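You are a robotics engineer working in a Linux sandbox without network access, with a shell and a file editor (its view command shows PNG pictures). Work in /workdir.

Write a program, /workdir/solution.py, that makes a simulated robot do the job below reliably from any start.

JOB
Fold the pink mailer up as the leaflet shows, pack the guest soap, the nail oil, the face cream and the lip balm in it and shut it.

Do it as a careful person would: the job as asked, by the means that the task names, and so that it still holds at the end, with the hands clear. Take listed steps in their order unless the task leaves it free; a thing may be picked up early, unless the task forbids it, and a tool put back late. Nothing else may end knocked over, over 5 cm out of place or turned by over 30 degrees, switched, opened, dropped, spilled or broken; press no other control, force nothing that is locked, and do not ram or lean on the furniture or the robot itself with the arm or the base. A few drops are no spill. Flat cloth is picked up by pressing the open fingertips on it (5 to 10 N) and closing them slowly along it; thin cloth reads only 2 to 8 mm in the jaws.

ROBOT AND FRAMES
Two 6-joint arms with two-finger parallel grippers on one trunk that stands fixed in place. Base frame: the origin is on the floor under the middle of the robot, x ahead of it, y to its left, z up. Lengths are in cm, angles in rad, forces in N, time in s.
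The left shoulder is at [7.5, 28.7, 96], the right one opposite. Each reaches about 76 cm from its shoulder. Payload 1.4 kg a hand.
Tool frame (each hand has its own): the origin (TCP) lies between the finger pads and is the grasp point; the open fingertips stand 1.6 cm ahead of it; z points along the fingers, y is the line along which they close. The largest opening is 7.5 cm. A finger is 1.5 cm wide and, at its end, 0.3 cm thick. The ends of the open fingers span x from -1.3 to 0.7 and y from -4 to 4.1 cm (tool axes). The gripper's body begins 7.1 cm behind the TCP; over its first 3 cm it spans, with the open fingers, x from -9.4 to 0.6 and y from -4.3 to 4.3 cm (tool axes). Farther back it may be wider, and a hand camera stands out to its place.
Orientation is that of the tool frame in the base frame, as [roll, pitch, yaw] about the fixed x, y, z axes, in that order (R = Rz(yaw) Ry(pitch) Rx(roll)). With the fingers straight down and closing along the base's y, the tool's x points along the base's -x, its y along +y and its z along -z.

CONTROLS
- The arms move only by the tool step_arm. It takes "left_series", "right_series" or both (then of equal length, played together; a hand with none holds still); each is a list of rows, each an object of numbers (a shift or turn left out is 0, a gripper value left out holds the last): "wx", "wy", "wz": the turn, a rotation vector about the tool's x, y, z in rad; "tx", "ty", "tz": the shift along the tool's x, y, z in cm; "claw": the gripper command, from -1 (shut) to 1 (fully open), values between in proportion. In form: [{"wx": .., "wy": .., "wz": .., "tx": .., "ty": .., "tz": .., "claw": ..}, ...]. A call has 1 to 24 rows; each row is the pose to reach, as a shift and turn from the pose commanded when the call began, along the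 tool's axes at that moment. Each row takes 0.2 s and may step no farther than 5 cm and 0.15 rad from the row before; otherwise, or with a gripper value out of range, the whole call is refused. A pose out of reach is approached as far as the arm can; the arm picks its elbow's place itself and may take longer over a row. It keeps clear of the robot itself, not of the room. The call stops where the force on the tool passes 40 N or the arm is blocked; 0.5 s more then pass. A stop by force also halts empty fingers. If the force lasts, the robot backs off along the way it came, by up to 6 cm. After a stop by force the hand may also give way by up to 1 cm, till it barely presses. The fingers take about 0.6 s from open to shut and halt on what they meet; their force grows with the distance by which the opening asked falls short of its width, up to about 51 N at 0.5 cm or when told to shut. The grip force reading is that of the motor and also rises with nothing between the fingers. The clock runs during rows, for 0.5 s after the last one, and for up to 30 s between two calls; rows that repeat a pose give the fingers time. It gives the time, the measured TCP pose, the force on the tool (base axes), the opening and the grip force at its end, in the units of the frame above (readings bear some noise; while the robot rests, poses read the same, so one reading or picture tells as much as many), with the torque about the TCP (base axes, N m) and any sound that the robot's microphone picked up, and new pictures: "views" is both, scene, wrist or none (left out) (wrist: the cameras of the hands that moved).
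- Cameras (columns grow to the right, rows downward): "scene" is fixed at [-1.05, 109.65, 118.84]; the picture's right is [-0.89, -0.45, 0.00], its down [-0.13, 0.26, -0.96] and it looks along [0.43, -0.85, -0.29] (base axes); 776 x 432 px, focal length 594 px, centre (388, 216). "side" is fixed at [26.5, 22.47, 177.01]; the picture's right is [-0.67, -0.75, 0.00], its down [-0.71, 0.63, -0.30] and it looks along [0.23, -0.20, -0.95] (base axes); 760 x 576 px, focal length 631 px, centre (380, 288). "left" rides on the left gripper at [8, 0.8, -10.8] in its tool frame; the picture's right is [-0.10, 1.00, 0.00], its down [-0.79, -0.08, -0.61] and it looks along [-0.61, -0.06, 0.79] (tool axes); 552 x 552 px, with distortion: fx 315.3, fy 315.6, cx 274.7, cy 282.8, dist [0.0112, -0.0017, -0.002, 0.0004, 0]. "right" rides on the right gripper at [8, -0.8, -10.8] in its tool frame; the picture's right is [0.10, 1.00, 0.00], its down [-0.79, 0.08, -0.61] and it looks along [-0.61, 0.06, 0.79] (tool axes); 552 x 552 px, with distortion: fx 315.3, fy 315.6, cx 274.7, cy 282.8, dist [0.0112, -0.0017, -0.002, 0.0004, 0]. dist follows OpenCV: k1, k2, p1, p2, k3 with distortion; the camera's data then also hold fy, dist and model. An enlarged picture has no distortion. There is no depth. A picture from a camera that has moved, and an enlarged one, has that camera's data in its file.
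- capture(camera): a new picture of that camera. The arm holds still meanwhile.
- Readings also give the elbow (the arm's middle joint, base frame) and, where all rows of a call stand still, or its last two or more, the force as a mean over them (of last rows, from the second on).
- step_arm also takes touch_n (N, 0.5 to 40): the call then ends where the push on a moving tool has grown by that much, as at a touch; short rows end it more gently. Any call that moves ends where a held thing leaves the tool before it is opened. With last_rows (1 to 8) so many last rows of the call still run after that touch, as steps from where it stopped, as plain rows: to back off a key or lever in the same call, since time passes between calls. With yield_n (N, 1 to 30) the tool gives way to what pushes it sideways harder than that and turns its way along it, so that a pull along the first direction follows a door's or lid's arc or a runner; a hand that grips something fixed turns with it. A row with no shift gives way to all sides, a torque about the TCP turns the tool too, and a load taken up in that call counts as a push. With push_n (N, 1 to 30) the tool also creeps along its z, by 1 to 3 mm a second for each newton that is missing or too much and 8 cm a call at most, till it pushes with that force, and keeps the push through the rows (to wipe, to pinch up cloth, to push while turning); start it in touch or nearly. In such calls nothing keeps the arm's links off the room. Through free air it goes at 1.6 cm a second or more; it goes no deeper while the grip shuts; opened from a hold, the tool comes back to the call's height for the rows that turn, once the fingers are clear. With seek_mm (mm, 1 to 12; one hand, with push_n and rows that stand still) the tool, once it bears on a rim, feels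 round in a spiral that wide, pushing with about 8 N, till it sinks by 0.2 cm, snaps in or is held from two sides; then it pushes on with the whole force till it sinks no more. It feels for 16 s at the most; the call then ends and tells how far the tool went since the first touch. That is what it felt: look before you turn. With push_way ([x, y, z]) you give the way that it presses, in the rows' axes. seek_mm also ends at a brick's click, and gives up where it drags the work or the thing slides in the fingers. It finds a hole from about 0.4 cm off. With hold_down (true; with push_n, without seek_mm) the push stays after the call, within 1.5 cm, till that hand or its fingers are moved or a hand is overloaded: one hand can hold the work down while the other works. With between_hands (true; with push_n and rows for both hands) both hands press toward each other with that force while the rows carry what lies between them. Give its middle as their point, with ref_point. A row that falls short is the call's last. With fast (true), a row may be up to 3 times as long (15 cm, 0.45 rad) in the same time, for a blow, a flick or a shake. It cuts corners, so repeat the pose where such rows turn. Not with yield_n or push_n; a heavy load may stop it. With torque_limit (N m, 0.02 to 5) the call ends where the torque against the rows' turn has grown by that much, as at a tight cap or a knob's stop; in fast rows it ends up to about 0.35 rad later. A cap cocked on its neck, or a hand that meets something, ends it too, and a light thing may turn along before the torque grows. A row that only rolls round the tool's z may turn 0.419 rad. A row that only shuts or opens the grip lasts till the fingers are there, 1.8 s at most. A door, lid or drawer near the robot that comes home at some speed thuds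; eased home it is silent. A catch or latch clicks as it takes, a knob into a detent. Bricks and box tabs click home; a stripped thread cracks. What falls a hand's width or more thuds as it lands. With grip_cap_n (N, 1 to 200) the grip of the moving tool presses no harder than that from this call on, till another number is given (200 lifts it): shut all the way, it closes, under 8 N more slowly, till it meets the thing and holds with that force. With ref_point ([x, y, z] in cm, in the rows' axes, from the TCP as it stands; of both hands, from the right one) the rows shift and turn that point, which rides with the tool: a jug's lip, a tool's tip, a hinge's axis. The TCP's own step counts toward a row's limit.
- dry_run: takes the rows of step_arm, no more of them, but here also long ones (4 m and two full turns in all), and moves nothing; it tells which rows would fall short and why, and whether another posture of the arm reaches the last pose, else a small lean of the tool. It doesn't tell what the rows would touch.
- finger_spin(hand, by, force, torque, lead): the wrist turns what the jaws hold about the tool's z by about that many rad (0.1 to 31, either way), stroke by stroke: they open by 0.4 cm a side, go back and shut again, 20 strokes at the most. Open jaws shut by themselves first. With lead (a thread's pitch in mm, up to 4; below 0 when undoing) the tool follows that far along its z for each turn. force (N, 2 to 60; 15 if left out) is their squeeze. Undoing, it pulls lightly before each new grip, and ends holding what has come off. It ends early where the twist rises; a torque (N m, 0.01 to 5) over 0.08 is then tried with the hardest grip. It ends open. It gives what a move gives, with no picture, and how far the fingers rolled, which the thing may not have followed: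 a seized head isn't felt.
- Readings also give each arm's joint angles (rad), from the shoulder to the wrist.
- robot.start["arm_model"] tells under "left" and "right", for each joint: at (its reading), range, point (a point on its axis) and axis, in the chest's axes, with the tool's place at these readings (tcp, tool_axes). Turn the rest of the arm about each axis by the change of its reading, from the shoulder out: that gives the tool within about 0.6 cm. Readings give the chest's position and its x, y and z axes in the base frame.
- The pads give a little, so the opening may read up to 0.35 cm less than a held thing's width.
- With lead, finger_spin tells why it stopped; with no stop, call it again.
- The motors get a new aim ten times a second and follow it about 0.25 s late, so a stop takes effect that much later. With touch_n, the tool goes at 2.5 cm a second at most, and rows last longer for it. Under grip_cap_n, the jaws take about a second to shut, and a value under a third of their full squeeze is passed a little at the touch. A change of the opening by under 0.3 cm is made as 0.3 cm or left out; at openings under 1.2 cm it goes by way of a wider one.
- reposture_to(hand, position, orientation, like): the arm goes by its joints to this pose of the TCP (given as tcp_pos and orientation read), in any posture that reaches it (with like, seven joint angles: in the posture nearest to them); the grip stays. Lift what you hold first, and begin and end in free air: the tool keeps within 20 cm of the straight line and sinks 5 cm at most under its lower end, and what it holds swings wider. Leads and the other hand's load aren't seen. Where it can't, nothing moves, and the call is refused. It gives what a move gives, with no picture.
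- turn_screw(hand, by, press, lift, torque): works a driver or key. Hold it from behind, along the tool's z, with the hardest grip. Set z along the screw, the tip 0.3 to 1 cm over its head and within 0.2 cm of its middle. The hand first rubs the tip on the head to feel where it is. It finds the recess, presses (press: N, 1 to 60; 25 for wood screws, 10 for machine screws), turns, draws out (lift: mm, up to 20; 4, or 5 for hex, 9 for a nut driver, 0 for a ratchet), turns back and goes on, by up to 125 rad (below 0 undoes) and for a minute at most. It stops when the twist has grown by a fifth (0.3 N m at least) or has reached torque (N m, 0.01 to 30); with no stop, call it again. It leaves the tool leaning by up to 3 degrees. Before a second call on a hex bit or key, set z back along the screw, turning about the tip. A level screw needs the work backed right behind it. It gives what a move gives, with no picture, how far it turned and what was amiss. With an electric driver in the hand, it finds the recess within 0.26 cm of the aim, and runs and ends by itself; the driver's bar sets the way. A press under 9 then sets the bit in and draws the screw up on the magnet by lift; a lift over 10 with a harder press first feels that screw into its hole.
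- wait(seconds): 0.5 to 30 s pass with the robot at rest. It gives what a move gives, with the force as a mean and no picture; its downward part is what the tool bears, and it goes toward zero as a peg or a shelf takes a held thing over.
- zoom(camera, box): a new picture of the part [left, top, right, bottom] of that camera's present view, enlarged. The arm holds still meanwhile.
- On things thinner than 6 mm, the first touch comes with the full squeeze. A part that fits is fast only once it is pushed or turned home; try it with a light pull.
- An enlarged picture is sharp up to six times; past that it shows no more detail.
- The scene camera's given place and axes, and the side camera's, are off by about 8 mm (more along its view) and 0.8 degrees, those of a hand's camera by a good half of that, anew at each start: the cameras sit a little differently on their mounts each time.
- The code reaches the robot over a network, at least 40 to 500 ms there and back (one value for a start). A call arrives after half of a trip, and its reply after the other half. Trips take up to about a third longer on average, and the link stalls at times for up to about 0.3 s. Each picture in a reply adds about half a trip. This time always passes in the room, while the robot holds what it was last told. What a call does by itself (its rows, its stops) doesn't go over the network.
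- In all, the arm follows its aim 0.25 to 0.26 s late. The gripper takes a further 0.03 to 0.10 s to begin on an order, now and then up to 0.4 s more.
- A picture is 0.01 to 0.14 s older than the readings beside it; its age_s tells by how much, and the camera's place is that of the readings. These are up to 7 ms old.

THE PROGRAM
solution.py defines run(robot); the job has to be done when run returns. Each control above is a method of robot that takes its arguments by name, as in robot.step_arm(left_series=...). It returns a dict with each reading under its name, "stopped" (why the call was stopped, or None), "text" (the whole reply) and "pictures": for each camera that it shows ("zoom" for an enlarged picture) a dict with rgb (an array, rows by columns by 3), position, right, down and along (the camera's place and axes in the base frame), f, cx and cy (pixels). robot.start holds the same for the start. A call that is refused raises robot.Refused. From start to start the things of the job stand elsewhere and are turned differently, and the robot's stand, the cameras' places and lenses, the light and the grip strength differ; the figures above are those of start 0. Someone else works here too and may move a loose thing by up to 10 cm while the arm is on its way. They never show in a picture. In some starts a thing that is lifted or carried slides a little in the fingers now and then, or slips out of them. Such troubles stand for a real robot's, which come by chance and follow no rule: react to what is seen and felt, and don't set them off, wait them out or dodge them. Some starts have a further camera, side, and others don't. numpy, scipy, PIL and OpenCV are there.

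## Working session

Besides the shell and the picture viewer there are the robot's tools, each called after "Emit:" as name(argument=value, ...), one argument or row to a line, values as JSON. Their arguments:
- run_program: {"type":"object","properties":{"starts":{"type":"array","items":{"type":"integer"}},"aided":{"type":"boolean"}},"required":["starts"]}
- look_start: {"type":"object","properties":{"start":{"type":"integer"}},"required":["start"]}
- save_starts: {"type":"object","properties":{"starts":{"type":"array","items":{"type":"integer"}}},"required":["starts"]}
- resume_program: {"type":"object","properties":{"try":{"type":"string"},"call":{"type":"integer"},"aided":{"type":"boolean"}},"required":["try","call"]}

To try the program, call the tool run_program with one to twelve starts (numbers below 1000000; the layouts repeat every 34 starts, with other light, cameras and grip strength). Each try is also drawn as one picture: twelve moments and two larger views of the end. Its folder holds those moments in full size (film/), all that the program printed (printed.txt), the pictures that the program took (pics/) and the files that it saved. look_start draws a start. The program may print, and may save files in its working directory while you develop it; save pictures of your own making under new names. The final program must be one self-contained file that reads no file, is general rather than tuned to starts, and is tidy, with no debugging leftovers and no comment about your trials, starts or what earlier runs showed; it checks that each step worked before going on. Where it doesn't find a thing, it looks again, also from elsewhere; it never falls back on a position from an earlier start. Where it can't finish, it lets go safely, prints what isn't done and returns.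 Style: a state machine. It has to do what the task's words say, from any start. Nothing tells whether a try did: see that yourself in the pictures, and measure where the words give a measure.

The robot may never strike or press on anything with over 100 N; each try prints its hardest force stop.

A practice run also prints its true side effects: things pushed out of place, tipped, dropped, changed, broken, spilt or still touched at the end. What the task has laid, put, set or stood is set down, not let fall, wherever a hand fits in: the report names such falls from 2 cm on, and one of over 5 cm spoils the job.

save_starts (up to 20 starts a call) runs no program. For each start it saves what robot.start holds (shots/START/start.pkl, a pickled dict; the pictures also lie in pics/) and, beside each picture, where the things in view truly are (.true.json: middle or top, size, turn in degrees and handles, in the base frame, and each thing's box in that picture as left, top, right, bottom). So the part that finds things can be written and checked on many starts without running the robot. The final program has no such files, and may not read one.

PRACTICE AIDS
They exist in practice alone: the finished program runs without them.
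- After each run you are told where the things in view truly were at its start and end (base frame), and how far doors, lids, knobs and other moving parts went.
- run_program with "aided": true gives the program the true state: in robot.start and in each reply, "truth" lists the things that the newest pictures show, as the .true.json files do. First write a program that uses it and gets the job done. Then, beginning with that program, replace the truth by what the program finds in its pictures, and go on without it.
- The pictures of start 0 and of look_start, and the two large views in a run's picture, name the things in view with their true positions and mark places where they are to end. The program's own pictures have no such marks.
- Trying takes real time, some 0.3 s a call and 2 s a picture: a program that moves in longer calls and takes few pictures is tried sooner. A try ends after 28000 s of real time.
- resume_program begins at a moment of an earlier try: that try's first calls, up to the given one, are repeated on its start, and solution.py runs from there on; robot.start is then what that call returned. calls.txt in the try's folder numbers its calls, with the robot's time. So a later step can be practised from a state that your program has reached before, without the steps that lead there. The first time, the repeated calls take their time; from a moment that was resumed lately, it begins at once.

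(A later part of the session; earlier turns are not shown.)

```bash
cd /workdir && cat src/b_box.py src/j_job.py
```

```text
# ---------------------------------------------------------------- the mailer

CARD = 0.3
HALF_DEPTH, HALF_WIDTH = 5.68, 9.33
WALLS, FLAP = ('front', 'back'), ('outer', 'top', 'inner')
YIELD = np.array([0.8, 1.1, 0])  # N cm at which each cm of a crease along u or v gives way


def _arc(u, v, radius, first, last, count):
    return [(u + radius * np.cos(a), v + radius * np.sin(a)) for a in np.linspace(first, last, count) * DEG]


def _both_halves(half):
    return half + [(u, -v) for u, v in half[::-1] if abs(v) > 1e-6]


def _make_panels():
    """For each panel of the flat blank: its parent, a point and the axis of its crease, and its outline."""
    panels = {
        'base': (None, (0, 0), (1, 0), _both_halves([(-5.68, 9.33), (5.68, 9.33)])),
        'front': ('base', (-5.68, 0), (0, 1),
                  _both_halves([(-5.68, 9.0), (-11.43, 9.0)] + _arc(-11.43, 0, 1.05, 90, 0, 4))),
        'back': ('base', (5.68, 0), (0, -1), _both_halves([(5.68, 9.0), (11.4, 9.0)])),
        'lid': ('back', (11.4, 0), (0, -1), _both_halves([(11.4, 8.2), (22.3, 8.2)])),
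        'tuck': ('lid', (22.3, 0), (0, -1), _both_halves([(22.3, 7.73)] + _arc(25.25, 5.53, 2.2, 90, 0, 5)))}
    ear = [(6.0, 9.0), (6.0, 13.75), (6.4, 14.22), (9.65, 14.22), (11.05, 11.7), (11.25, 9.0)]
    wing = [(11.65, 8.2), (12.1, 9.65), (13.0, 10.85), (14.4, 12.0), (16.25, 13.07), (19.93, 13.07), (21.65, 8.2)]
    for side, s in SIDE.items():
        for name, parent, crease, outline in (
                ('front ear', 'front', 9.0, [(-u, v) for u, v in ear]),
                ('back ear', 'back', 9.0, ear),
                ('outer', 'base', 9.33, [(-5.78, 9.33), (5.78, 9.33), (5.78, 15.15), (-5.78, 15.15)]),
                ('top', f'{side} outer', 15.15, [(-5.38, 15.15), (5.38, 15.15), (5.35, 15.85), (-5.35, 15.85)]),
                ('inner', f'{side} top', 15.85, [(-5.35, 15.85), (5.35, 15.85), (5.05, 21.37), (4.0, 21.37), (3.8, 21.7),
                                                (2.1, 21.7), (1.9, 21.37), (-1.9, 21.37), (-2.1, 21.7), (-3.8, 21.7),
                                                (-4.0, 21.37), (-5.05, 21.37)]),
                ('wing', 'lid', 8.2, wing)):
            panels[f'{side} {name}'] = (parent, (0, s * crease), (s, 0), [(u, s * v) for u, v in outline])
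    return panels


PANELS = _make_panels()
NAMES = list(PANELS)
LATCHED = {name: {'top': 93, 'inner': 86}.get(name.split()[-1], 89.7) for name in NAMES if name.split()[-1] in (*WALLS, *FLAP, 'ear')}
PARENT = [NAMES.index(p[0]) if p[0] else -1 for p in PANELS.values()]
CREASE_AT = np.array([(*p[1], 0.0) for p in PANELS.values()])
CREASE_AXIS = np.array([(*p[2], 0.0) for p in PANELS.values()])
OUTLINES = [np.array([(u, v, 0.0) for u, v in p[3]]) for p in PANELS.values()]
CREASE_MOMENT = {name: np.ptp(outline[np.abs((outline - at) @ np.cross(axis, EZ)) < 0.01] @ (axis * YIELD))
                 for name, outline, at, axis in list(zip(NAMES, OUTLINES, CREASE_AT, CREASE_AXIS))[1:]}
HULLS = [ConvexHull(outline[:, :2]).equations for outline in OUTLINES]


def _ancestry():
    """[i, j] tells whether panel i moves with the crease of panel j."""
    moves = np.eye(len(NAMES), dtype=bool)
    for i in range(1, len(NAMES)):
        moves[i] |= moves[PARENT[i]]
    return moves


def _panel_chart():
    chart = np.full((1000, 1000), 255, np.uint8)
    for i, outline in enumerate(OUTLINES):
        cv2.fillPoly(chart, [np.round((outline[:, :2] + [15, 25]) * 320).astype(np.int32)], i, shift=4)
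    return chart


MOVES_WITH = _ancestry()
PANEL_CHART = _panel_chart()


def panel_at(points):
    """The number of the panel at these points of the flat blank; 255 off it."""
    cell = np.clip(np.nan_to_num((points[..., :2] + [15, 25]) * 20 + 0.5), 0, 999).astype(int)
    return PANEL_CHART[cell[..., 1], cell[..., 0]]


def _rim_samples(spacing=0.5):
    """Points along all outlines: their panel, place, outward direction, and whether they lie on a cut edge."""
    rows = []
    for i, outline in enumerate(OUTLINES):
        ends = np.roll(outline, -1, 0)
        winding = np.sign(np.cross(outline, ends)[:, 2].sum())
        for a, b in zip(outline, ends):
            count = int(np.linalg.norm(b - a) / spacing)
            outward = winding * np.cross(unit(b - a), EZ)
            rows += [(i, a + (b - a) * (k + 0.5) / count, outward) for k in range(count)]
    panel, point, outward = map(np.array, zip(*rows))
    return panel, point, outward, panel_at(point + 0.12 * outward) == 255


def _face_samples():
    points = np.array([(u, v, 0.0) for u in np.arange(-11.3, 28) for v in np.arange(-21.0, 22)])
    panel = panel_at(points)
    return np.r_[panel[panel != 255], RIM_PANEL[RIM_CUT]], np.r_[points[panel != 255], RIM_POINT[RIM_CUT]]


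RIM_PANEL, RIM_POINT, RIM_OUT, RIM_CUT = _rim_samples()
FACE_PANEL, FACE_POINT = _face_samples()


class Mailer:
    """The mailer's place (x, y, yaw), its creases' angles (in degrees when indexed) and the panel that it lies on."""

    def __init__(self, place, angles=None, lying='base'):
        self.place = np.array(place, float)
        self.lying = lying
        self.angles = np.zeros(len(NAMES)) if angles is None else np.array(angles, float)

    def __getitem__(self, name):
        return self.angles[NAMES.index(name)] / DEG

    def rolled(self, side):
        return self[f'{side} outer'] > 80 and sum(self[f'{side} {part}'] for part in FLAP) > 258

    def changed(self, angles=(), place=None, lying='base'):
        other = Mailer(self.place if place is None else place, self.angles, lying)
        for name, angle in dict(angles).items():
            other.angles[NAMES.index(name)] = angle * DEG
        return other

    @property
    def pose(self):
        return on_table(self.place)

    def frames(self):
        """For each panel, the pose that takes it from the flat blank to where it is."""
        folds = np.tile(np.eye(4), (len(NAMES), 1, 1))
        folds[:, :3, :3] = Rotation.from_rotvec(CREASE_AXIS * self.angles[:, None]).as_matrix()
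        folds[:, :3, 3] = CREASE_AT - np.einsum('nij,nj->ni', folds[:, :3, :3], CREASE_AT)
        for i in range(1, len(NAMES)):
            folds[i] = folds[PARENT[i]] @ folds[i]
        return self.pose @ shift(z=CARD / 2) @ inv(folds[NAMES.index(self.lying)]) @ folds

    def frame(self, name):
        """One panel's pose in the mailer's own frame."""
        return inv(self.pose) @ self.frames()[NAMES.index(name)]

    def points(self):
        """Points all over the card."""
        return apply(self.frames()[FACE_PANEL], FACE_POINT[:, None])[:, 0]

    def distance(self, points, panels=NAMES):
        """How far points are from the card."""
        flat = np.ascontiguousarray(points.reshape(-1, 3).T, np.float32)
        nearest = np.full(flat.shape[1], np.inf, np.float32)
        for name, back, hull in zip(NAMES, inv(self.frames()), HULLS):
            if name in panels:
                planes = np.r_[back[2:3], hull @ back[[0, 1, 3]]].astype(np.float32)
                beyond = planes[:, :3] @ flat + planes[:, 3:]
                nearest = np.minimum(nearest, beyond[0]**2 + np.maximum(beyond[1:].max(0), 0)**2)
        return np.sqrt(nearest).reshape(points.shape[:-1]) - CARD / 2

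    def by_crease(self, name, along, radius, angle=None, behind=0.0):
        """A point of the mailer's frame on a panel folded to an angle, or so far behind its outer face."""
        i = NAMES.index(name)
        shape = self if angle is None else self.changed({name: angle})
        flat = CREASE_AT[i] + np.multiply.outer(along, np.abs(CREASE_AXIS[i])) + radius * np.cross(EZ, CREASE_AXIS[i])
        return apply(inv(self.pose) @ shape.frames()[i], np.atleast_2d(flat - (behind + CARD / 2) * EZ))


# ---------------------------------------------------------------- the job

PATIENCE = 18  # how often a state may be entered
SURVEYED = np.array([(45, 15, TABLE), (55, -15, TABLE), (66, 18, TABLE), (48, 52, TABLE), (30, 22, TABLE)])


class Survey:
    """Finds the flat blank, calibrates both arms on it and maps the table."""

    def __init__(self, rig):
        self.rig = rig
        self.calibration = Calibration({hand: arm.model for hand, arm in rig.arms.items()})
        self.views = [rig.view('right')]

    def take_view(self, hand):
        self.views.append(self.rig.view(hand))
        return self.calibration.add(self.views[-1])

    def circle_blank(self, hand, wanted):
        """Views the blank from postures that differ as much as they can."""
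        arm = self.rig.arms[hand]
        middle = apply(on_table(self.calibration.places[-1]), 5 * EX[None])[0]
        postures, used = self.rig.viewpoints(hand, middle, 27, wanted=200), [arm.aim]
        while self.calibration.count(hand) < wanted:
            if len(used) > 3 * wanted:
                raise Trouble(f'the {hand} camera does not show the blank well')
            used.append(postures[cdist(postures, used, w=[1, 1, 1, 1, 1, 0.36]).min(1).argmax()])
            self.rig.travel(hand, used[-1], WIDE, margin=3)
            self.take_view(hand)

    def carry_out(self):
        """Returns the mailer."""
        rig = self.rig
        rig.travel('right', PARKED['right'])
        self.take_view('left')
        for target in SURVEYED:
            rig.face('left', target, 48)
            self.take_view('left')
        if not self.calibration.views:
            raise Trouble('the flat mailer is not to be seen')
        self.circle_blank('left', self.calibration.count('left') + 7)
        rig.travel('left', PARKED['left'])
        self.circle_blank('right', 8)
        rig.face('right', np.array([45, -22, TABLE]), 48)
        self.take_view('right')
        for view in self.views:
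            view.pose = rig.arms[view.hand].model.camera(view.q, view.way)
        mailer = Mailer(self.calibration.places[-1])
        rig.room.survey(self.views, mailer)
        return mailer


class Job:
    """The state machine. Each state returns the next one if its work is seen to be done, and else does a piece of it."""

    def __init__(self, robot):
        self.rig = Rig(robot)
        self.bench = self.packer = None
        self.folds, self.presses, self.clicks = (collections.Counter() for _ in range(3))

    @property
    def mailer(self):
        return self.bench.mailer

    def folded(self, name, angle, design, *details):
        """Tells whether a crease rests at an angle, and else folds it once more; each fold makes a little less do."""
        if self.mailer[name] >= angle - 3 * min(self.folds[name], 4):
            return True
        self.bench.perform(design, *details)
        self.folds[name] += 1
        return False

    def work_side(self, design, side):
        """Makes a stroke on a side and listens for its two tabs."""
        before = self.rig.clicks
        try:
            self.bench.perform(design, side)
        finally:
            self.clicks[side] += self.rig.clicks - before
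        self.presses[side] = self.presses[side] + 1 if design is pressing_ridge else 0

    def survey(self):
        self.bench = Bench(self.rig, Survey(self.rig).carry_out())
        self.packer = Packer(self.bench)
        return self.break_creases

    def break_creases(self):
        if self.mailer['front'] > 22:
            return self.raise_front
        return self.bench.perform(turning_page)

    def raise_front(self):
        return self.folded('front', 78, raising_front, 143, 20) and self.raise_back

    def raise_back(self):
        return self.folded('back', 74, raising_back, 143, 20) and self.fold_ears

    def fold_ears(self):
        return all(self.folded(name, 79, folding_ear, name, 143, 10) for name in NAMES if 'ear' in name) and self.bend_sides

    def bend_sides(self):
        return all(self.folded(f'{side} outer', 20, tilting, side, 60) for side in SIDE) and self.roll_sides

    def roll_sides(self):
        mailer = self.mailer
        sides = sorted(SIDE, key=lambda side: (self.clicks[side] + self.presses[side], -mailer[f'{side} wing']))
        open_sides = [side for side in sides if not mailer.rolled(side)]
        for side in sides:
            if side not in open_sides and self.presses[side] < (1 if open_sides or self.rig.clicks >= 4 else 3):
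                return self.work_side(pressing_ridge, side)
        for side in open_sides:
            top, inner = mailer[f'{side} top'], mailer[f'{side} inner']
            if top + inner >= CURLED and top < 55 and not self.presses[side]:
                return self.work_side(pressing_ridge, side)
        if len(open_sides) == 2:
            self.presses.clear()
            return self.work_side(rolling_sides, open_sides[0])
        if open_sides:
            return self.work_side(rolling_side, open_sides[0])
        self.bench.fixed = LATCHED
        self.bench.mailer = self.bench.seen = mailer.changed(LATCHED)
        return self.pack_goods

    def pack_goods(self):
        left = [good for good in self.packer.goods if not good.packed]
        return self.packer.pack(left[0]) if left else self.fold_tuck

    def fold_tuck(self):
        return self.folded('tuck', 46, folding_tuck, 100, 8) and self.fold_wings

    def fold_wings(self):
        return all(self.folded(f'{side} wing', 84, folding_wing, side, 155, 8) for side in SIDE) and self.shut_lid

    def shut_lid(self):
        return self.clear_hands if self.mailer['lid'] > 84 else self.bench.perform(shutting)

    def clear_hands(self):
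        for hand in SIDE:
            self.bench.park(hand)
        return self.finished

    def finished(self):
        print('The mailer is folded, packed and shut.')

    def give_up(self, state, trouble):
        if self.bench is not None:
            with contextlib.suppress(Trouble):
                self.bench.back_off()
                self.clear_hands()
        undone = ['the mailer is not folded up'] * (self.bench is None or not self.bench.fixed)
        undone += [f'the {good.name} is not packed' for good in (self.packer.goods if self.packer else list_goods()) if not good.packed]
        undone += ['the hands are not parked' if state == self.clear_hands else 'the mailer is not shut']
        print(f'Stopped at {state.__name__} ({trouble}): {"; ".join(undone)}.')

    def run(self):
        state, visits, trouble = self.survey, 0, None
        while state != self.finished:
            if visits == PATIENCE:
                return self.give_up(state, trouble or 'it does not come right')
            try:
                if trouble and self.bench is not None:
                    self.bench.back_off()
                    self.bench.look()
                following, trouble = state(), None
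            except (Trouble, self.rig.robot.Refused) as error:
                following, trouble = None, error
            state, visits = (following, 0) if following else (state, visits + 1)
        return self.finished()


def run(robot):
    Job(robot).run()
```

```bash
cd /workdir && cat src/c_wares.py src/i_pack.py; cat /tmp/rm.py
```

```text
# ---------------------------------------------------------------- the goods

BOARD = 0.6
GLARE = 190  # the brightness from which on a glossy top loses its tint


@dataclasses.dataclass(eq=False)
class Good:
    """A thing to pack, and the tints of its top. The pose is that of its foot; once packed, in the mailer's frame."""
    name: str
    size: tuple
    red: tuple
    blue: tuple
    pose: np.ndarray = None
    packed: bool = False

    @property
    def round(self):
        return self.size[0] == self.size[1]

    def rim(self, margin=0.0):
        """Points around the top, so far outside it."""
        angles = np.arange(7.5, 360, 15) * DEG
        ring = np.c_[np.cos(angles), np.sin(angles)]
        ring = ring if self.round else ring / np.abs(ring).max(1, keepdims=True)
        return np.c_[ring * (np.array(self.size[:2]) / 2 + margin), np.full(len(ring), self.size[2])]

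    def beside(self, points):
        """How far points are from the good when seen from above."""
        level = np.abs(apply(inv(self.pose), points)[..., :2])
        return np.linalg.norm(level, axis=-1) - self.size[0] / 2 if self.round else (level - np.array(self.size[:2]) / 2).max(-1)

    def distance(self, points):
        return np.maximum(self.beside(points), points[..., 2] - self.pose[2, 3] - self.size[2])

    def tinted(self, colours):
        red, blue = (np.log((colours[..., k] + 2) / (colours[..., 1] + 2)) for k in (0, 2))
        return (red > self.red[0]) & (red < self.red[1]) & (blue > self.blue[0]) & (blue < self.blue[1])

    def match(self, view, poses):
        """For each pose, how well the view shows the good's tint and the edge of its top or foot there, from 0 to 1."""
        def colours(margin, level):
            return sample(view.smooth, view.project(apply(poses, self.rim(margin) * [1, 1, level]))[0])

        def edges(level):
            inner, outer = colours(-0.22, level), colours(0.22, level)
            step = np.minimum(np.abs(np.log((inner + 5) / (outer + 5))).max(-1) / 0.25, 1)
            return (0.2 + 0.8 * step * (outer.max(-1) > 70)) * (self.tinted(inner) | (inner.min(-1) > GLARE))

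        near = apply(inv(poses), view.pose[None, :3, 3])[:, 0, :2] @ self.rim()[:, :2].T > 0
        tint = self.tinted(colours(-0.5, 1)).mean(-1) + (near * self.tinted(colours(0, 0.5))).mean(-1)
        return np.minimum(tint / 0.6, 1) * np.maximum(edges(1), 0.8 * near * edges(0)).mean(-1)

    def find(self, views, near, radius, foot, random):
        """The pose within a radius at which the views show the good best, and its worst match; `foot` gives the ground's height."""
        pixels = np.argwhere((self.tinted(views[-1].smooth) & ~views[-1].hidden)[::3, ::3])[:, ::-1] * 3
        points = views[-1].on_level(pixels, TABLE + BOARD + self.size[2])
        points = np.r_[points[np.linalg.norm((points - near)[:, :2], axis=1) < radius], [near]]
        places = np.c_[np.resize(points[:, :2], (np.clip(len(points), 4000, 30000), 2))]
        places = np.c_[places, random.uniform(0, np.pi, len(places))]
        for spread in (0.5, 0.3, 0.15, 0):
            poses = shift(z=foot(places)) @ on_table(places)
            matches = np.array([self.match(view, poses) for view in views])
            order = np.argsort(-matches.sum(0))
            best = places[order[:1 if spread > 0.2 else 20]].mean(0)
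            places = best + random.normal(0, [spread, spread, spread / 3], (600, 3))
        return shift(z=foot(places)[0]) @ on_table(best), matches[:, order[0]].min()


def list_goods():
    return [Good('guest soap', (5.4, 3.4, 2.0), (-0.7, -0.11), (-0.5, 0.02)),
            Good('nail oil', (5.6, 2.4, 2.4), (-0.7, 0.03), (0.15, 0.8)),
            Good('face cream', (3.6, 3.6, 2.6), (-0.09, 0.12), (-0.16, 0.13)),
            Good('lip balm', (3.4, 3.4, 1.7), (0.0, 0.55), (-4.0, -0.58))]


# ---------------------------------------------------------------- packing

GENTLY, FIRMLY = 8.0, 200.0  # N in a grip
RELEASE = 1.0  # how far the fingers open to let go


@dataclasses.dataclass
class Grips:
    """Ways to take a good: the tool's poses in its frame, the widths in the jaws, and their merits for each hand."""
    poses: np.ndarray
    widths: np.ndarray
    merits: dict


def goods_gaps(goods, balls, radii):
    return np.min([(good.distance(balls) - radii).min(-1) for good in goods] + [np.full(balls.shape[:-2], 9.0)], 0)


def putting_in(mailer, random, good, grips, packed):
    """The cartons are set down across the middle of the box, the jars at its ends. Each way has its spot and its grip."""
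    chosen = random.choice(np.flatnonzero(np.isfinite(np.max(list(grips.merits.values()), 0))), 40000)
    either, turned = random.choice([-1, 1], (2, len(chosen)))
    if good.round:
        u, v = random.uniform(-0.7, 1.3, len(chosen)), either * random.uniform(5.0, 5.5, len(chosen))
        yaws = random.normal(90 * turned, 12) * DEG - np.arctan2(grips.poses[chosen, 0, 1], -grips.poses[chosen, 1, 1])
    else:
        u, v = either * random.uniform(1.2, 2.6, len(chosen)) + 0.2, random.uniform(-0.15, 0.15, len(chosen))
        yaws = random.normal(90 * turned, 3) * DEG
    spots = shift(u, v, CARD) @ turn(EZ, yaws)
    rims = apply(spots, good.rim() * [1, 1, 0])
    fits = (rims[..., 0].min(1) > -3.8) & (goods_gaps(packed, rims, 0) > 0.6)
    stroke = Stroke(mailer, random, fits.sum(), held=False, behind=0.0, pace=0.6)
    stroke.spots, stroke.grips = spots[fits], chosen[fits]
    stroke.suits = {hand: merits[stroke.grips] for hand, merits in grips.merits.items()}
    tilt, widths = stroke.between(0, 14 * DEG), grips.widths[stroke.grips]
    poses = shift(u[fits], v[fits], CARD + 1.7 * tilt) @ turn(EY, -tilt) @ turn(EZ, yaws[fits]) @ grips.poses[stroke.grips]
    stroke.costs += tilt / 2
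    for height, spread in ((7.3, 0), (3.5, 0), (0, 0), (0, RELEASE), (3.5, RELEASE), (7.3, RELEASE)):
        stroke.add(pose=shift(-0.2 * max(height - 3.5, 0), 0, height) @ poses, opening=widths + spread)
    stroke.gaps = np.minimum(stroke.gaps, 3 * goods_gaps(packed, hand_balls(poses, widths + RELEASE), HAND_BALLS[:, 3]))
    return stroke


class Packer:
    """Finds the goods and puts them in the box."""

    def __init__(self, bench):
        self.bench, self.rig, self.goods = bench, bench.rig, list_goods()

    def outside(self, good):
        """The other goods that are known to lie outside the box."""
        return [other for other in self.goods if other is not good and other.pose is not None and not other.packed]

    def in_box(self, places):
        return panel_at(apply(inv(self.bench.mailer.pose), places)) == NAMES.index('base')

    def foot(self, places):
        """The height of what a good would stand on at these places."""
        return np.where(self.in_box(places), CARD, np.where(self.rig.room.free[grid_cells(places)], 0.0, BOARD))

    def haunts(self, good):
        """Where to look for a good: where it was, on the board, in the box, and then ever farther around."""
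        room, box = self.rig.room, self.bench.mailer.pose[:3, 3]
        first = room.board if good.pose is None else good.pose[:3, 3]
        others = GRID[24:70:15, 20:115:15][room.depth[24:70:15, 20:115:15] > 0]
        return [first, box, (first + box) / 2, room.board, *others[np.argsort(np.linalg.norm(others - first, axis=1))]]

    def locate(self, good):
        """Looks until two views agree on where a good lies; other goods that show are noted too."""
        rig, bench = self.rig, self.bench
        for target in self.haunts(good):
            hand = 'right' if target[1] < 10 else 'left'
            bench.park(OTHER[hand])
            with contextlib.suppress(Trouble):
                rig.face(hand, target, 29, bench.shapes(hand))
                views = [rig.view(hand)]
                found = {other: other.find(views, target, 17, self.foot, rig.random) for other in self.goods if not other.packed}
                for other, (pose, match) in found.items():
                    if match > 0.75:
                        other.pose = pose
                pose, match = found[good]
                if match > 0.55:
                    rig.face(hand, pose[:3, 3], 21, bench.shapes(hand))
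                    pose, match = good.find([rig.view(hand)], pose[:3, 3], 2, self.foot, rig.random)
                    if match > 0.72:
                        good.pose = pose
                        return rig.room.set_heights(rig.room.heights, [good, *self.outside(good)])
        raise Trouble(f'the {good.name} is not to be seen')

    def grips(self, good, count=1200):
        """Grips with the pads on a good's sides, rated for where it lies."""
        random = self.rig.random
        quarter, pitch = random.integers(0, 4, count), random.uniform(-56, 35, count)
        heading = 90 * quarter + good.round * random.uniform(0, 90, count)
        poses = turn(EZ, heading * DEG) @ hand_pose(spot(-0.15 - pitch / 70, 0, 0.45), 0, 0, pitch)
        merits = {}
        for hand, arm in self.rig.arms.items():
            q = arm.model.joints(shift(z=[0, 5.5]) @ (good.pose @ poses)[:, None])
            balls = np.nan_to_num(arm_balls(arm.model, q, WIDE))
            room = np.minimum(np.where(BEHIND_TIP < 9, balls[..., 2] - BALL_RADII - TABLE + 1, self.rig.room.gaps(balls) + 1).min(-1), body_gap(balls))
            things = goods_gaps([self.bench.mailer, *self.outside(good)], balls, BALL_RADII)
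            merits[hand] = worth([(ease(q, 0.6).min(1) - 0.04) / 0.2, room.min(1) / 1.5, (things.min(1) - 0.3) / 1.5])
        return Grips(poses, np.array(good.size)[1 - quarter % 2], merits)

    def take(self, good, hand, grip, width):
        """Takes a good and lifts it, after a last look from just above."""
        rig, arm = self.rig, self.rig.arms[hand]
        self.bench.park(OTHER[hand])
        rig.travel(hand, arm.model.joints(shift(z=5.5) @ good.pose @ grip), WIDE, self.bench.shapes(hand))
        pose, match = good.find([rig.view(hand)], good.pose[:3, 3], 2, self.foot, rig.random)
        change = as_six(inv(good.pose) @ pose)
        change[5] = 0 if good.round else wrap(2 * change[5]) / 2
        if match < 0.55 or np.linalg.norm(change * [1, 1, 0, 0, 0, 5]) > 1.5:
            raise Trouble(f'the {good.name} has been moved')
        good.pose = good.pose @ nudge(change)
        self.bench.follow(hand, shift(z=[5, 4, 3, 2.2, 1.4, 0.7, 0.2, 0, 0]) @ good.pose @ grip, WIDE)
        rig.grip(hand, 0.0, GENTLY)
        arm.load = apply(inv(grip), np.r_[good.rim(), good.rim() * [1, 1, 0]])
        self.check_hold(good, hand, width)
        self.bench.follow(hand, shift(z=[0.4, 1, 2, 3, 4, 5, 5.5]) @ good.pose @ grip, 0.0)
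        self.check_hold(good, hand, width)

    def check_hold(self, good, hand, width):
        if abs(self.rig.arms[hand].jaws - width + 0.1) > 0.5:
            raise Trouble(f'the {good.name} is not in the {hand} hand')

    def set_down(self, hand, down, up):
        """Lowers what a hand holds along some poses, lets go of it and rises along others; tells whether it was still there."""
        arm = self.rig.arms[hand]
        self.bench.follow(hand, np.r_[down, shift(z=[-0.2, -0.2]) @ down[-1]], 0.0)
        width, arm.load = arm.jaws, None
        self.rig.grip(hand, min(width + RELEASE, WIDE), GENTLY)
        self.bench.follow(hand, up, arm.opening)
        self.rig.grip(hand, min(arm.opening + 0.4, WIDE), FIRMLY)
        return width > 1

    def put_at(self, good, hand, grip, pose):
        """Sets a good down on the table or the board."""
        heights = np.r_[5.5:0:-0.7, 0]
        self.rig.travel(hand, self.rig.arms[hand].model.joints(shift(z=5.5) @ pose @ grip), 0.0, self.bench.shapes(hand))
        self.set_down(hand, shift(z=heights) @ pose @ grip, shift(z=heights[::-1]) @ pose @ grip)
        good.pose = pose

    @contextlib.contextmanager
    def holding(self, good, hand, grip, width):
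        """Takes a good; on any trouble, it is put back if the hand still has it."""
        arm = self.rig.arms[hand]
        try:
            self.take(good, hand, grip, width)
            yield
        except Trouble:
            if arm.load is not None and arm.jaws > 1 and tip_of(arm.pose)[2] > TABLE + 3:
                self.put_at(good, hand, grip, good.pose)
            elif arm.load is not None:
                self.set_down(hand, shift(z=[0.2]) @ arm.pose, shift(z=np.arange(1.0, 7)) @ arm.pose)
            raise

    def relay(self, good, grips):
        """Sets a good down on the bare table where both hands can take it in many ways."""
        room, random = self.rig.room, self.rig.random
        hand = max(SIDE, key=lambda hand: grips.merits[hand].max())
        best = grips.merits[hand].argmax()
        places = random.uniform([28, -30, -np.pi], [52, 5, np.pi], (3000, 3))
        poses = on_table(places)
        q = self.rig.arms[hand].model.joints(shift(z=[0, 5.5]) @ (poses @ grips.poses[best])[:, None])
        balls = np.nan_to_num(arm_balls(self.rig.arms[hand].model, q, WIDE))
        things = [self.bench.mailer, *self.outside(good)]
        gaps = np.min([room.gaps(balls).min(-1) + 1, body_gap(balls), goods_gaps(things, balls, BALL_RADII)], 0).min(1)
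        bare = (room.near[(5, *grid_cells(places))] <= 0) * (room.depth[grid_cells(places)] - 5)
        scores = worth([ease(q).min(1) / 0.3, gaps / 1.5, bare, goods_gaps(things, poses[:, None, :3, 3], 4) / 6]) + grips.merits[hand][best]
        if not np.isfinite(scores.max()):
            raise Trouble(f'the {good.name} is out of reach')
        with self.holding(good, hand, grips.poses[best], grips.widths[best]):
            self.put_at(good, hand, grips.poses[best], poses[np.argmax(scores - np.linalg.norm(places[:, :2] - [44, -12], axis=1) / 40)])

    def pack(self, good):
        """Puts a good in the box, or first brings the two to where that can be done."""
        bench = self.bench
        self.locate(good)
        if self.in_box(good.pose[None, :3, 3])[0]:
            good.pose, good.packed = inv(bench.mailer.pose) @ good.pose, True
            return
        grips = self.grips(good)
        if not np.isfinite(list(grips.merits.values())).any():
            raise Trouble(f'the {good.name} is out of reach')
        stroke = putting_in(bench.mailer, self.rig.random, good, grips, [other for other in self.goods if other.packed])
        before, plan = bench.mailer, bench.prepare(stroke, -1.3)
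        if plan is not None:
            grip = stroke.grips[plan.way]
            down, up = (bench.placed([stroke.leg(plan.way, k) for k in keys])[0] for keys in ((1, 2), (4, 5)))
            with self.holding(good, plan.hand, grips.poses[grip], grips.widths[grip]):
                bench.approach(plan.hand, bench.mailer.pose @ stroke.keys[0].pose[None, plan.way], 0.0)
                bench.confirm(plan.hand)
                self.check_hold(good, plan.hand, grips.widths[grip])
                good.packed = self.set_down(plan.hand, down, up)
            good.pose = stroke.spots[plan.way] if good.packed else bench.mailer.pose @ stroke.spots[plan.way]
            self.rig.room.set_heights(self.rig.room.heights, self.outside(good))
        elif bench.mailer is before:
            self.relay(good, grips)
exec(open('/workdir/dev/off.py').read()); ims=[]
for s in (0,1,2,3,4,15):
    r=f'054_start{s}'; l=open(f'runs/{r}/log.txt').read().split('SURVEY ')[1]; n=int(l.split()[0]); p=np.array(re.search(r'est \((.*?)\)',l)[1].split(),float)*[1,1,DEG]
    V=[v for v in load_views(r,'0[0-6]??') if int(v.name[:3])<=n]; room=Room(); room.survey(V,Mailer(p)); wood=sum(v.from_above(v.wood) for v in V)
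    im=np.stack([np.minimum(wood,4)*60,room.free*140,(room.heights>8)*200],-1); c=grid_cells(room.board); im[c[0]-1:c[0]+2,c[1]-1:c[1]+2]=255
    ims.append(cv2.resize(im[::-1,::-1].astype(np.uint8),None,fx=2,fy=2,interpolation=0)); print(s,room.board)
sheet(ims,3); print(GRID[0,0],GRID[-1,-1])
```

```bash
cd /workdir && cat dev/x.py dev/r2.py /tmp/a.py mk.sh rs.sh dev/ed.py
```

```text
import traceback, time, base64, zlib, io
WATCH=0; STOP=None
def fixed_truth(rig,at,size=60):
    r=rig.robot; return sum((zoom(r,c,at,size).get('truth') or [] for c in ['scene']),[])
def tip_force(a):
    M=np.array([yielding(a.hand,a.q,e) for e in np.eye(3)]).T; w=1/np.array([.3,.6,.5,.4,.4,.4])
    return np.linalg.lstsq(np.r_[M*w[:,None],.0005*np.eye(3)],np.r_[(a.aim-a.q)*w,0,0,0],rcond=None)[0]
_OWN=('Job','Rig','Arm','ArmModel','WhiteBalance','Room','Bench','Packer','Good','Mailer')
def _flat(o,memo):
    if type(o).__name__ in _OWN:
        if id(o) in memo: return ('@ref',id(o))
        memo[id(o)]=1; return ('@obj',id(o),type(o).__name__,{k:_flat(v.astype(np.float16) if k in('depth','heights') else v,memo) for k,v in o.__dict__.items() if k not in('robot','reply','near','random')})
    if type(o) is dict: return {k:_flat(v,memo) for k,v in o.items()}
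    if type(o) is list: return [_flat(v,memo) for v in o]
    return o
def _unflat(o,memo):
    if type(o) is tuple and len(o) and isinstance(o[0],str) and o[0]=='@ref': return memo[o[1]]
    if type(o) is tuple and len(o) and isinstance(o[0],str) and o[0]=='@obj':
        c=globals()[o[2]]; x=memo[o[1]]=c.__new__(c); x.__dict__.update(_unflat(o[3],memo)); return x
    if type(o) is dict: return {k:_unflat(v,memo) for k,v in o.items()}
    if type(o) is list: return [_unflat(v,memo) for v in o]
    return o
def checkpoint(job):
    r=job.rig.robot
    if not Spy.twin: open(f'ck{r.n:03d}.txt','w').write(base64.b85encode(zlib.compress(pickle.dumps(dict(job=_flat(job,{}),n=r.n,state=DEV['state'],off=DEV['off'])))).decode())
def restore(robot,txts):
    ds=[pickle.loads(zlib.decompress(base64.b85decode(t))) for t in txts[:1 if Spy.twin else 99]]; js=[_unflat(d['job'],{}) for d in ds]
    d,job=min(zip(ds,js),key=lambda e:sum(np.abs(a.q-np.delete(robot.start[h+'_joint angles'],2)).sum() for h,a in e[1].rig.arms.items()))
    rig=job.rig; rig.robot=Spy(robot); rig.robot.n=d['n']; rig.random=np.random.default_rng(1); rig.reply=robot.start; rig.room.depth=rig.room.depth.astype(float); rig.room.set_heights(rig.room.heights.astype(float))
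    for a in rig.arms.values(): a.read(robot.start)
    DEV.update(job=job,state=d['state'],off=d['off']); return job
DEV=dict(job=None,state='survey',off=np.eye(4),truths=[],p0=None)
def wrap_method(cls,name):
    def deco(f):
        old=getattr(cls,name); g=lambda s,*a,**k: f(old,s,*a,**k); g.__name__=name; setattr(cls,name,g)
    return deco
def own_place(T):
    p=true_place(T)
    if p is None: return None
    P=DEV['off']@on_table(p); return np.array([*P[:2,3],np.arctan2(P[1,0],P[0,0])])
def dplace(a,b): return None if b is None else np.r_[a[:2]-b[:2],wrap(a[2]-b[2])]
@wrap_method(Rig,'view')
def _(old,s,*a):
    v=old(s,*a); DEV['truths'].append(s.robot.truth or []); DEV['views']=DEV.get('views',[])[-1:]+[v]; return v
@wrap_method(Bench,'look')
def _(old,b):
    exp,seen,loose=b.mailer,b.seen,list(b.loose); DEV['truths']=[]; t=time.process_time(); r=b.rig.robot
    try: old(b)
    finally:
        T=sum(DEV['truths'][-2:],[]); A=true_angles(T); m=b.mailer
        if not Spy.twin: pickle.dump(dict(exp=exp.__dict__,seen=seen.__dict__,found=m.__dict__,loose=loose,fixed=b.fixed,A=A,p=own_place(T)),open(f'look{r.n:03d}.pkl','wb'))
        log(f'  LOOK {r.n} {r.t:.0f}s n{len(DEV["truths"])} sh{shown_share(m,DEV["views"]):.2f} cpu{time.process_time()-t:.0f}',pp(m.place),m.lying[:4]*(m.lying!='base'),brief({k:m[k] for k in NAMES if k not in b.fixed}),'\n       err',pp(dplace(m.place,own_place(T))),brief({k:m[k]-A[k] for k in A}))
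    checkpoint(DEV['job'])
@wrap_method(Bench,'confirm')
def _(old,b,hand):
    m=b.mailer
    try: old(b,hand)
    finally:
        v=DEV['views'][-1:]; f=relocated(m,v); log(f'     confirm {b.rig.robot.n} {hand[0]}',pp(dplace(f.place,m.place)),f'agree {agreement(m,v,4):.0f}>{agreement(f,v,4):.0f} sh{shown_share(f,v):.2f}','true',pp(dplace(m.place,own_place(DEV['truths'][-1]))))
@wrap_method(Bench,'make')
def _(old,b,st,p): log(plan_text(st,p),'call',b.rig.robot.n); old(b,st,p)
@wrap_method(Bench,'perform')
def _(old,b,design,*a): log('--',design.__name__,*a); old(b,design,*a)
for _n in ('carry','drag'):
    @wrap_method(Bench,_n)
    def _(old,b,goals):
        log('   ',old.__name__,'to',pp(goals[0]),'call',b.rig.robot.n); r=old(b,goals); log('       ->',r and pp(b.mailer.place)); return r
@wrap_method(Bench,'follow')
def _(old,b,hand,poses,openings,forces=np.zeros((1,3))):
    old(b,hand,poses,openings,forces); r=b.rig.robot; a=b.rig.arms[hand]; tip=tip_of(poses[-1]); R=b.mailer.pose[:3,:3]; extra=''
    if WATCH and DEV['state'] in WATCH: T=zoom(r,'scene',(tip+b.mailer.pose[:3,3]+[0,0,4])/2 if DEV['state']!='pack_goods' else tip,44).get('truth'); extra=pp(own_place(T))+' '+brief({k:v for k,v in true_angles(T).items() if k not in b.fixed})
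    log('      .',r.n,hand[0],'err',np.round((tip_of(a.pose)-tip)@R,1),'F',np.round(tip_force(a)@R,1),'jaw',round(a.jaws,2),extra)
def good_text(g,T):
    t=[t for t in T if t['name']==g.name]
    if g.pose is None: return f'{g.name} ?'
    s=f'{g.name} {np.round(g.pose[:3,3],1)} yaw {np.arctan2(g.pose[1,0],g.pose[0,0])/DEG:.0f}'
    return s+(f" | true {np.round((DEV['off']@[*t[-1]['centre'],1])[:3],1)} yaw {t[-1]['yaw']} tilt {t[-1]['tilt']}" if t else '')
@wrap_method(Good,'find')
def _(old,g,*a):
    p,m=old(g,*a); DEV.setdefault('finds',[]).append(f'{g.name.split()[1]} {m:.2f}'); return p,m
@wrap_method(Packer,'locate')
def _(old,p,g):
    DEV['truths']=[]; DEV['finds']=[]
    try: old(p,g)
    finally: log('  LOCATE',p.rig.robot.n,good_text(g,sum(DEV['truths'],[])),DEV['finds'][:30])
@wrap_method(Packer,'take')
def _(old,p,g,hand,grip,w):
    DEV['truths']=[]; DEV['finds']=[]
    try: old(p,g,hand,grip,w)
    finally: log('  TAKE',p.rig.robot.n,hand,pose_text(g.pose@grip),good_text(g,sum(DEV['truths'],[])),DEV['finds'],'jaws',p.rig.arms[hand].jaws,'F',p.rig.reply[hand+'_finger_force'])
@wrap_method(Packer,'relay')
def _(old,p,g,grips): log('  RELAY'); old(p,g,grips)
@wrap_method(Packer,'pack')
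def _(old,p,g):
    log('-- pack',g.name); old(p,g); checkpoint(DEV['job'])
    if g.packed: log('  PACKED',p.rig.robot.n,good_text(g,[]))
@wrap_method(Survey,'carry_out')
def _(old,s):
    m=old(s); p=[true_place(T) for T in DEV['truths']]; p=[x for x in p if x is not None]
    if p: DEV['off']=m.pose@inv(on_table(p[-1]))
    log('SURVEY',s.rig.robot.n,'true',p and pp(p[0]),p and pp(p[-1]),'est',pp(m.place),'misfit',round(s.calibration.misfit),'views',len(s.calibration.views),'/',len(s.views),'spots',s.calibration.spots[-1],'edge',round(-s.rig.room.depth[0,70],1),'board',s.rig.room.board); return m
class Stop(Exception): pass
for _n in 'survey break_creases raise_front raise_back fold_ears bend_sides roll_sides pack_goods fold_tuck fold_wings shut_lid clear_hands'.split():
    @wrap_method(Job,_n)
    def _(old,job):
        if old.__name__=='survey' and job.bench is not None: return getattr(job,DEV['state'])
        if old.__name__==STOP: raise Stop
        DEV['state']=old.__name__
        try: r=old(job)
        except (Trouble,job.rig.robot.Refused) as t: log('TROUBLE',job.rig.robot.n,t); raise
        if old.__name__=='survey': DEV['state']='break_creases'; checkpoint(job)
        return r
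def before(job): pass
def main(robot):
    job=DEV['job']=restore(robot,CK) if 'CK' in globals() else Job(Spy(robot)); before(job)
    try: job.run()
    except Stop: print('stopped at',STOP)
    log('END',job.rig.robot.n,job.rig.robot.t,'clicks',job.rig.clicks,'cpu',round(time.process_time()),{h:np.round(np.median(a.lags,0)/DEG,2) for h,a in job.rig.arms.items()})
def run(robot):
    try: main(robot)
    except Exception: log(traceback.format_exc()); print(traceback.format_exc()[-300:])
# roll bench on the twin; exec after ./rs.sh 054_start4:265
LAYOUT=4; exec(open('/workdir/dev/ck.py').read()); log=lambda *a:0
Bench.confirm=lambda *a:0
def _look(b): b.let_go(); b.mailer=b.seen=tw.mailer().changed()
Bench.look=_look
M0=b.mailer; R0=tw.m.jnt_range.copy(); Q0=tw.d.qpos.copy(); C0=tw.d.ctrl.copy(); CMD0=dict(tw.cmd)
def reset(angles={},lock=(),place=None):
    tw.m.jnt_range[:]=R0; tw.d.qpos[:]=Q0; tw.d.qvel[:]=0; tw.d.ctrl[:]=C0; tw.cmd.update(CMD0); m=M0.changed(angles,place); tw.put(m)
    for n in lock: tw.m.jnt_range[tw.cj[NAMES.index(n)-1]]=(m[n]+np.array([-.3,.3]))*DEG
    b.holder=None; b.rig.note(tw.wait(1))
    for k,(h,a) in enumerate(b.rig.arms.items()): a.aim=a.told=C0[8*k:][:6].copy()
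    b.look()
def trace(side,every=.4,cont=False,when=lambda m:True):
    tick=Twin.tick; nxt=[0]
    def t(s):
        tick(s)
        if s.d.time>=nxt[0]:
            nxt[0]=s.d.time+every; m=s.mailer()
            if not when(m): return
            q=s.d.qpos[s.qa[side]:][:8]; tip=apply(inv(m.pose),tip_of(tool_pose(side,q[:6]))[None])[0]*[1,SIDE[side],1]; j=q[6:].sum()*100
            print(f'{s.d.time:.1f}',*(f'{m[n]:.0f}' for n in ['front','back']+[f'{side} {p}' for p in FLAP]),'tip',np.round(tip-[0,j/2,0],1),f'jaw {j:.1f}',*([re.sub(r"[ ']+",' ',l).replace(side,'') for l in s.contacts().split('\n') if side in l and 'world' not in l] if cont else []))
    Twin.tick=t; return lambda: setattr(Twin,'tick',tick)
def do(design,*a,**k):
    st=design(b.mailer,b.rig.random,*a,**k); P=Planner(b.rig,st); p=P.plan(b.mailer.place)
    if p is None:
        p=P.other_places(2)[0]; a_=tw.m.joint('box').qposadr[0]; pl=p.place; tw.d.qpos[a_:a_+7]=[pl[0]/100,pl[1]/100,.7415,np.cos(pl[2]/2),0,0,np.sin(pl[2]/2)]; b.look(); print('   moved to',pp(pl))
    try: b.make(st,p)
    except Trouble as t: print('   T',t); b.back_off()
    b.let_go(); b.rig.wait(1); b.look(); tw.say(f'{design.__name__} {a} {p.hand[0]}{p.score:.2f}')
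exec(open('/workdir/dev/r2.py').read())
A={n:v for n,v in LATCHED.items() if 'right' not in n}
reset(A,list(A),[38,8,.1]); trace('right',.4,True,lambda m:m['right top']>60); do(rolling_side,'right')
#!/bin/bash
cd /workdir; cat src/[a-j]_*.py dev/dbg.py "$@" > solution.py
#!/bin/bash
# ./rs.sh "RUN:CALL RUN:CALL" file...   builds a solution.py that resumes from one of these checkpoints
cd /workdir; L=$1; shift; ./mk.sh dev/x.py "$@"; echo "CK=[" >> solution.py
for k in $L; do echo "r'''$(cat runs/${k%:*}/ck$(printf %03d ${k#*:}).txt)'''," >> solution.py; done; echo "]" >> solution.py
def sub(f,a,b,n=1):
    import glob
    f=f if '/' in f else glob.glob(f'/workdir/src/{f}_*.py')[0]
    s=open(f).read(); assert a in s,(f,a); open(f,'w').write(s.replace(a,b) if n==0 else s.replace(a,b,n))
def block(f,head,new):
    """replace the def/class that starts with head"""
    import glob,re
    f=f if '/' in f else glob.glob(f'/workdir/src/{f}_*.py')[0]
    L=open(f).read().split('\n'); i=[k for k,l in enumerate(L) if l.lstrip().startswith(head)]; assert len(i)==1,(f,head,i); i=i[0]
    ind=len(L[i])-len(L[i].lstrip()); j=i+1
    while j<len(L) and (not L[j].strip() or len(L[j])-len(L[j].lstrip())>ind): j+=1
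    while not L[j-1].strip(): j-=1
    if not new:
        while j<len(L) and not L[j].strip(): j+=1
    open(f,'w').write('\n'.join(L[:i]+(new.strip('\n').split('\n') if new else [])+L[j:]))
```

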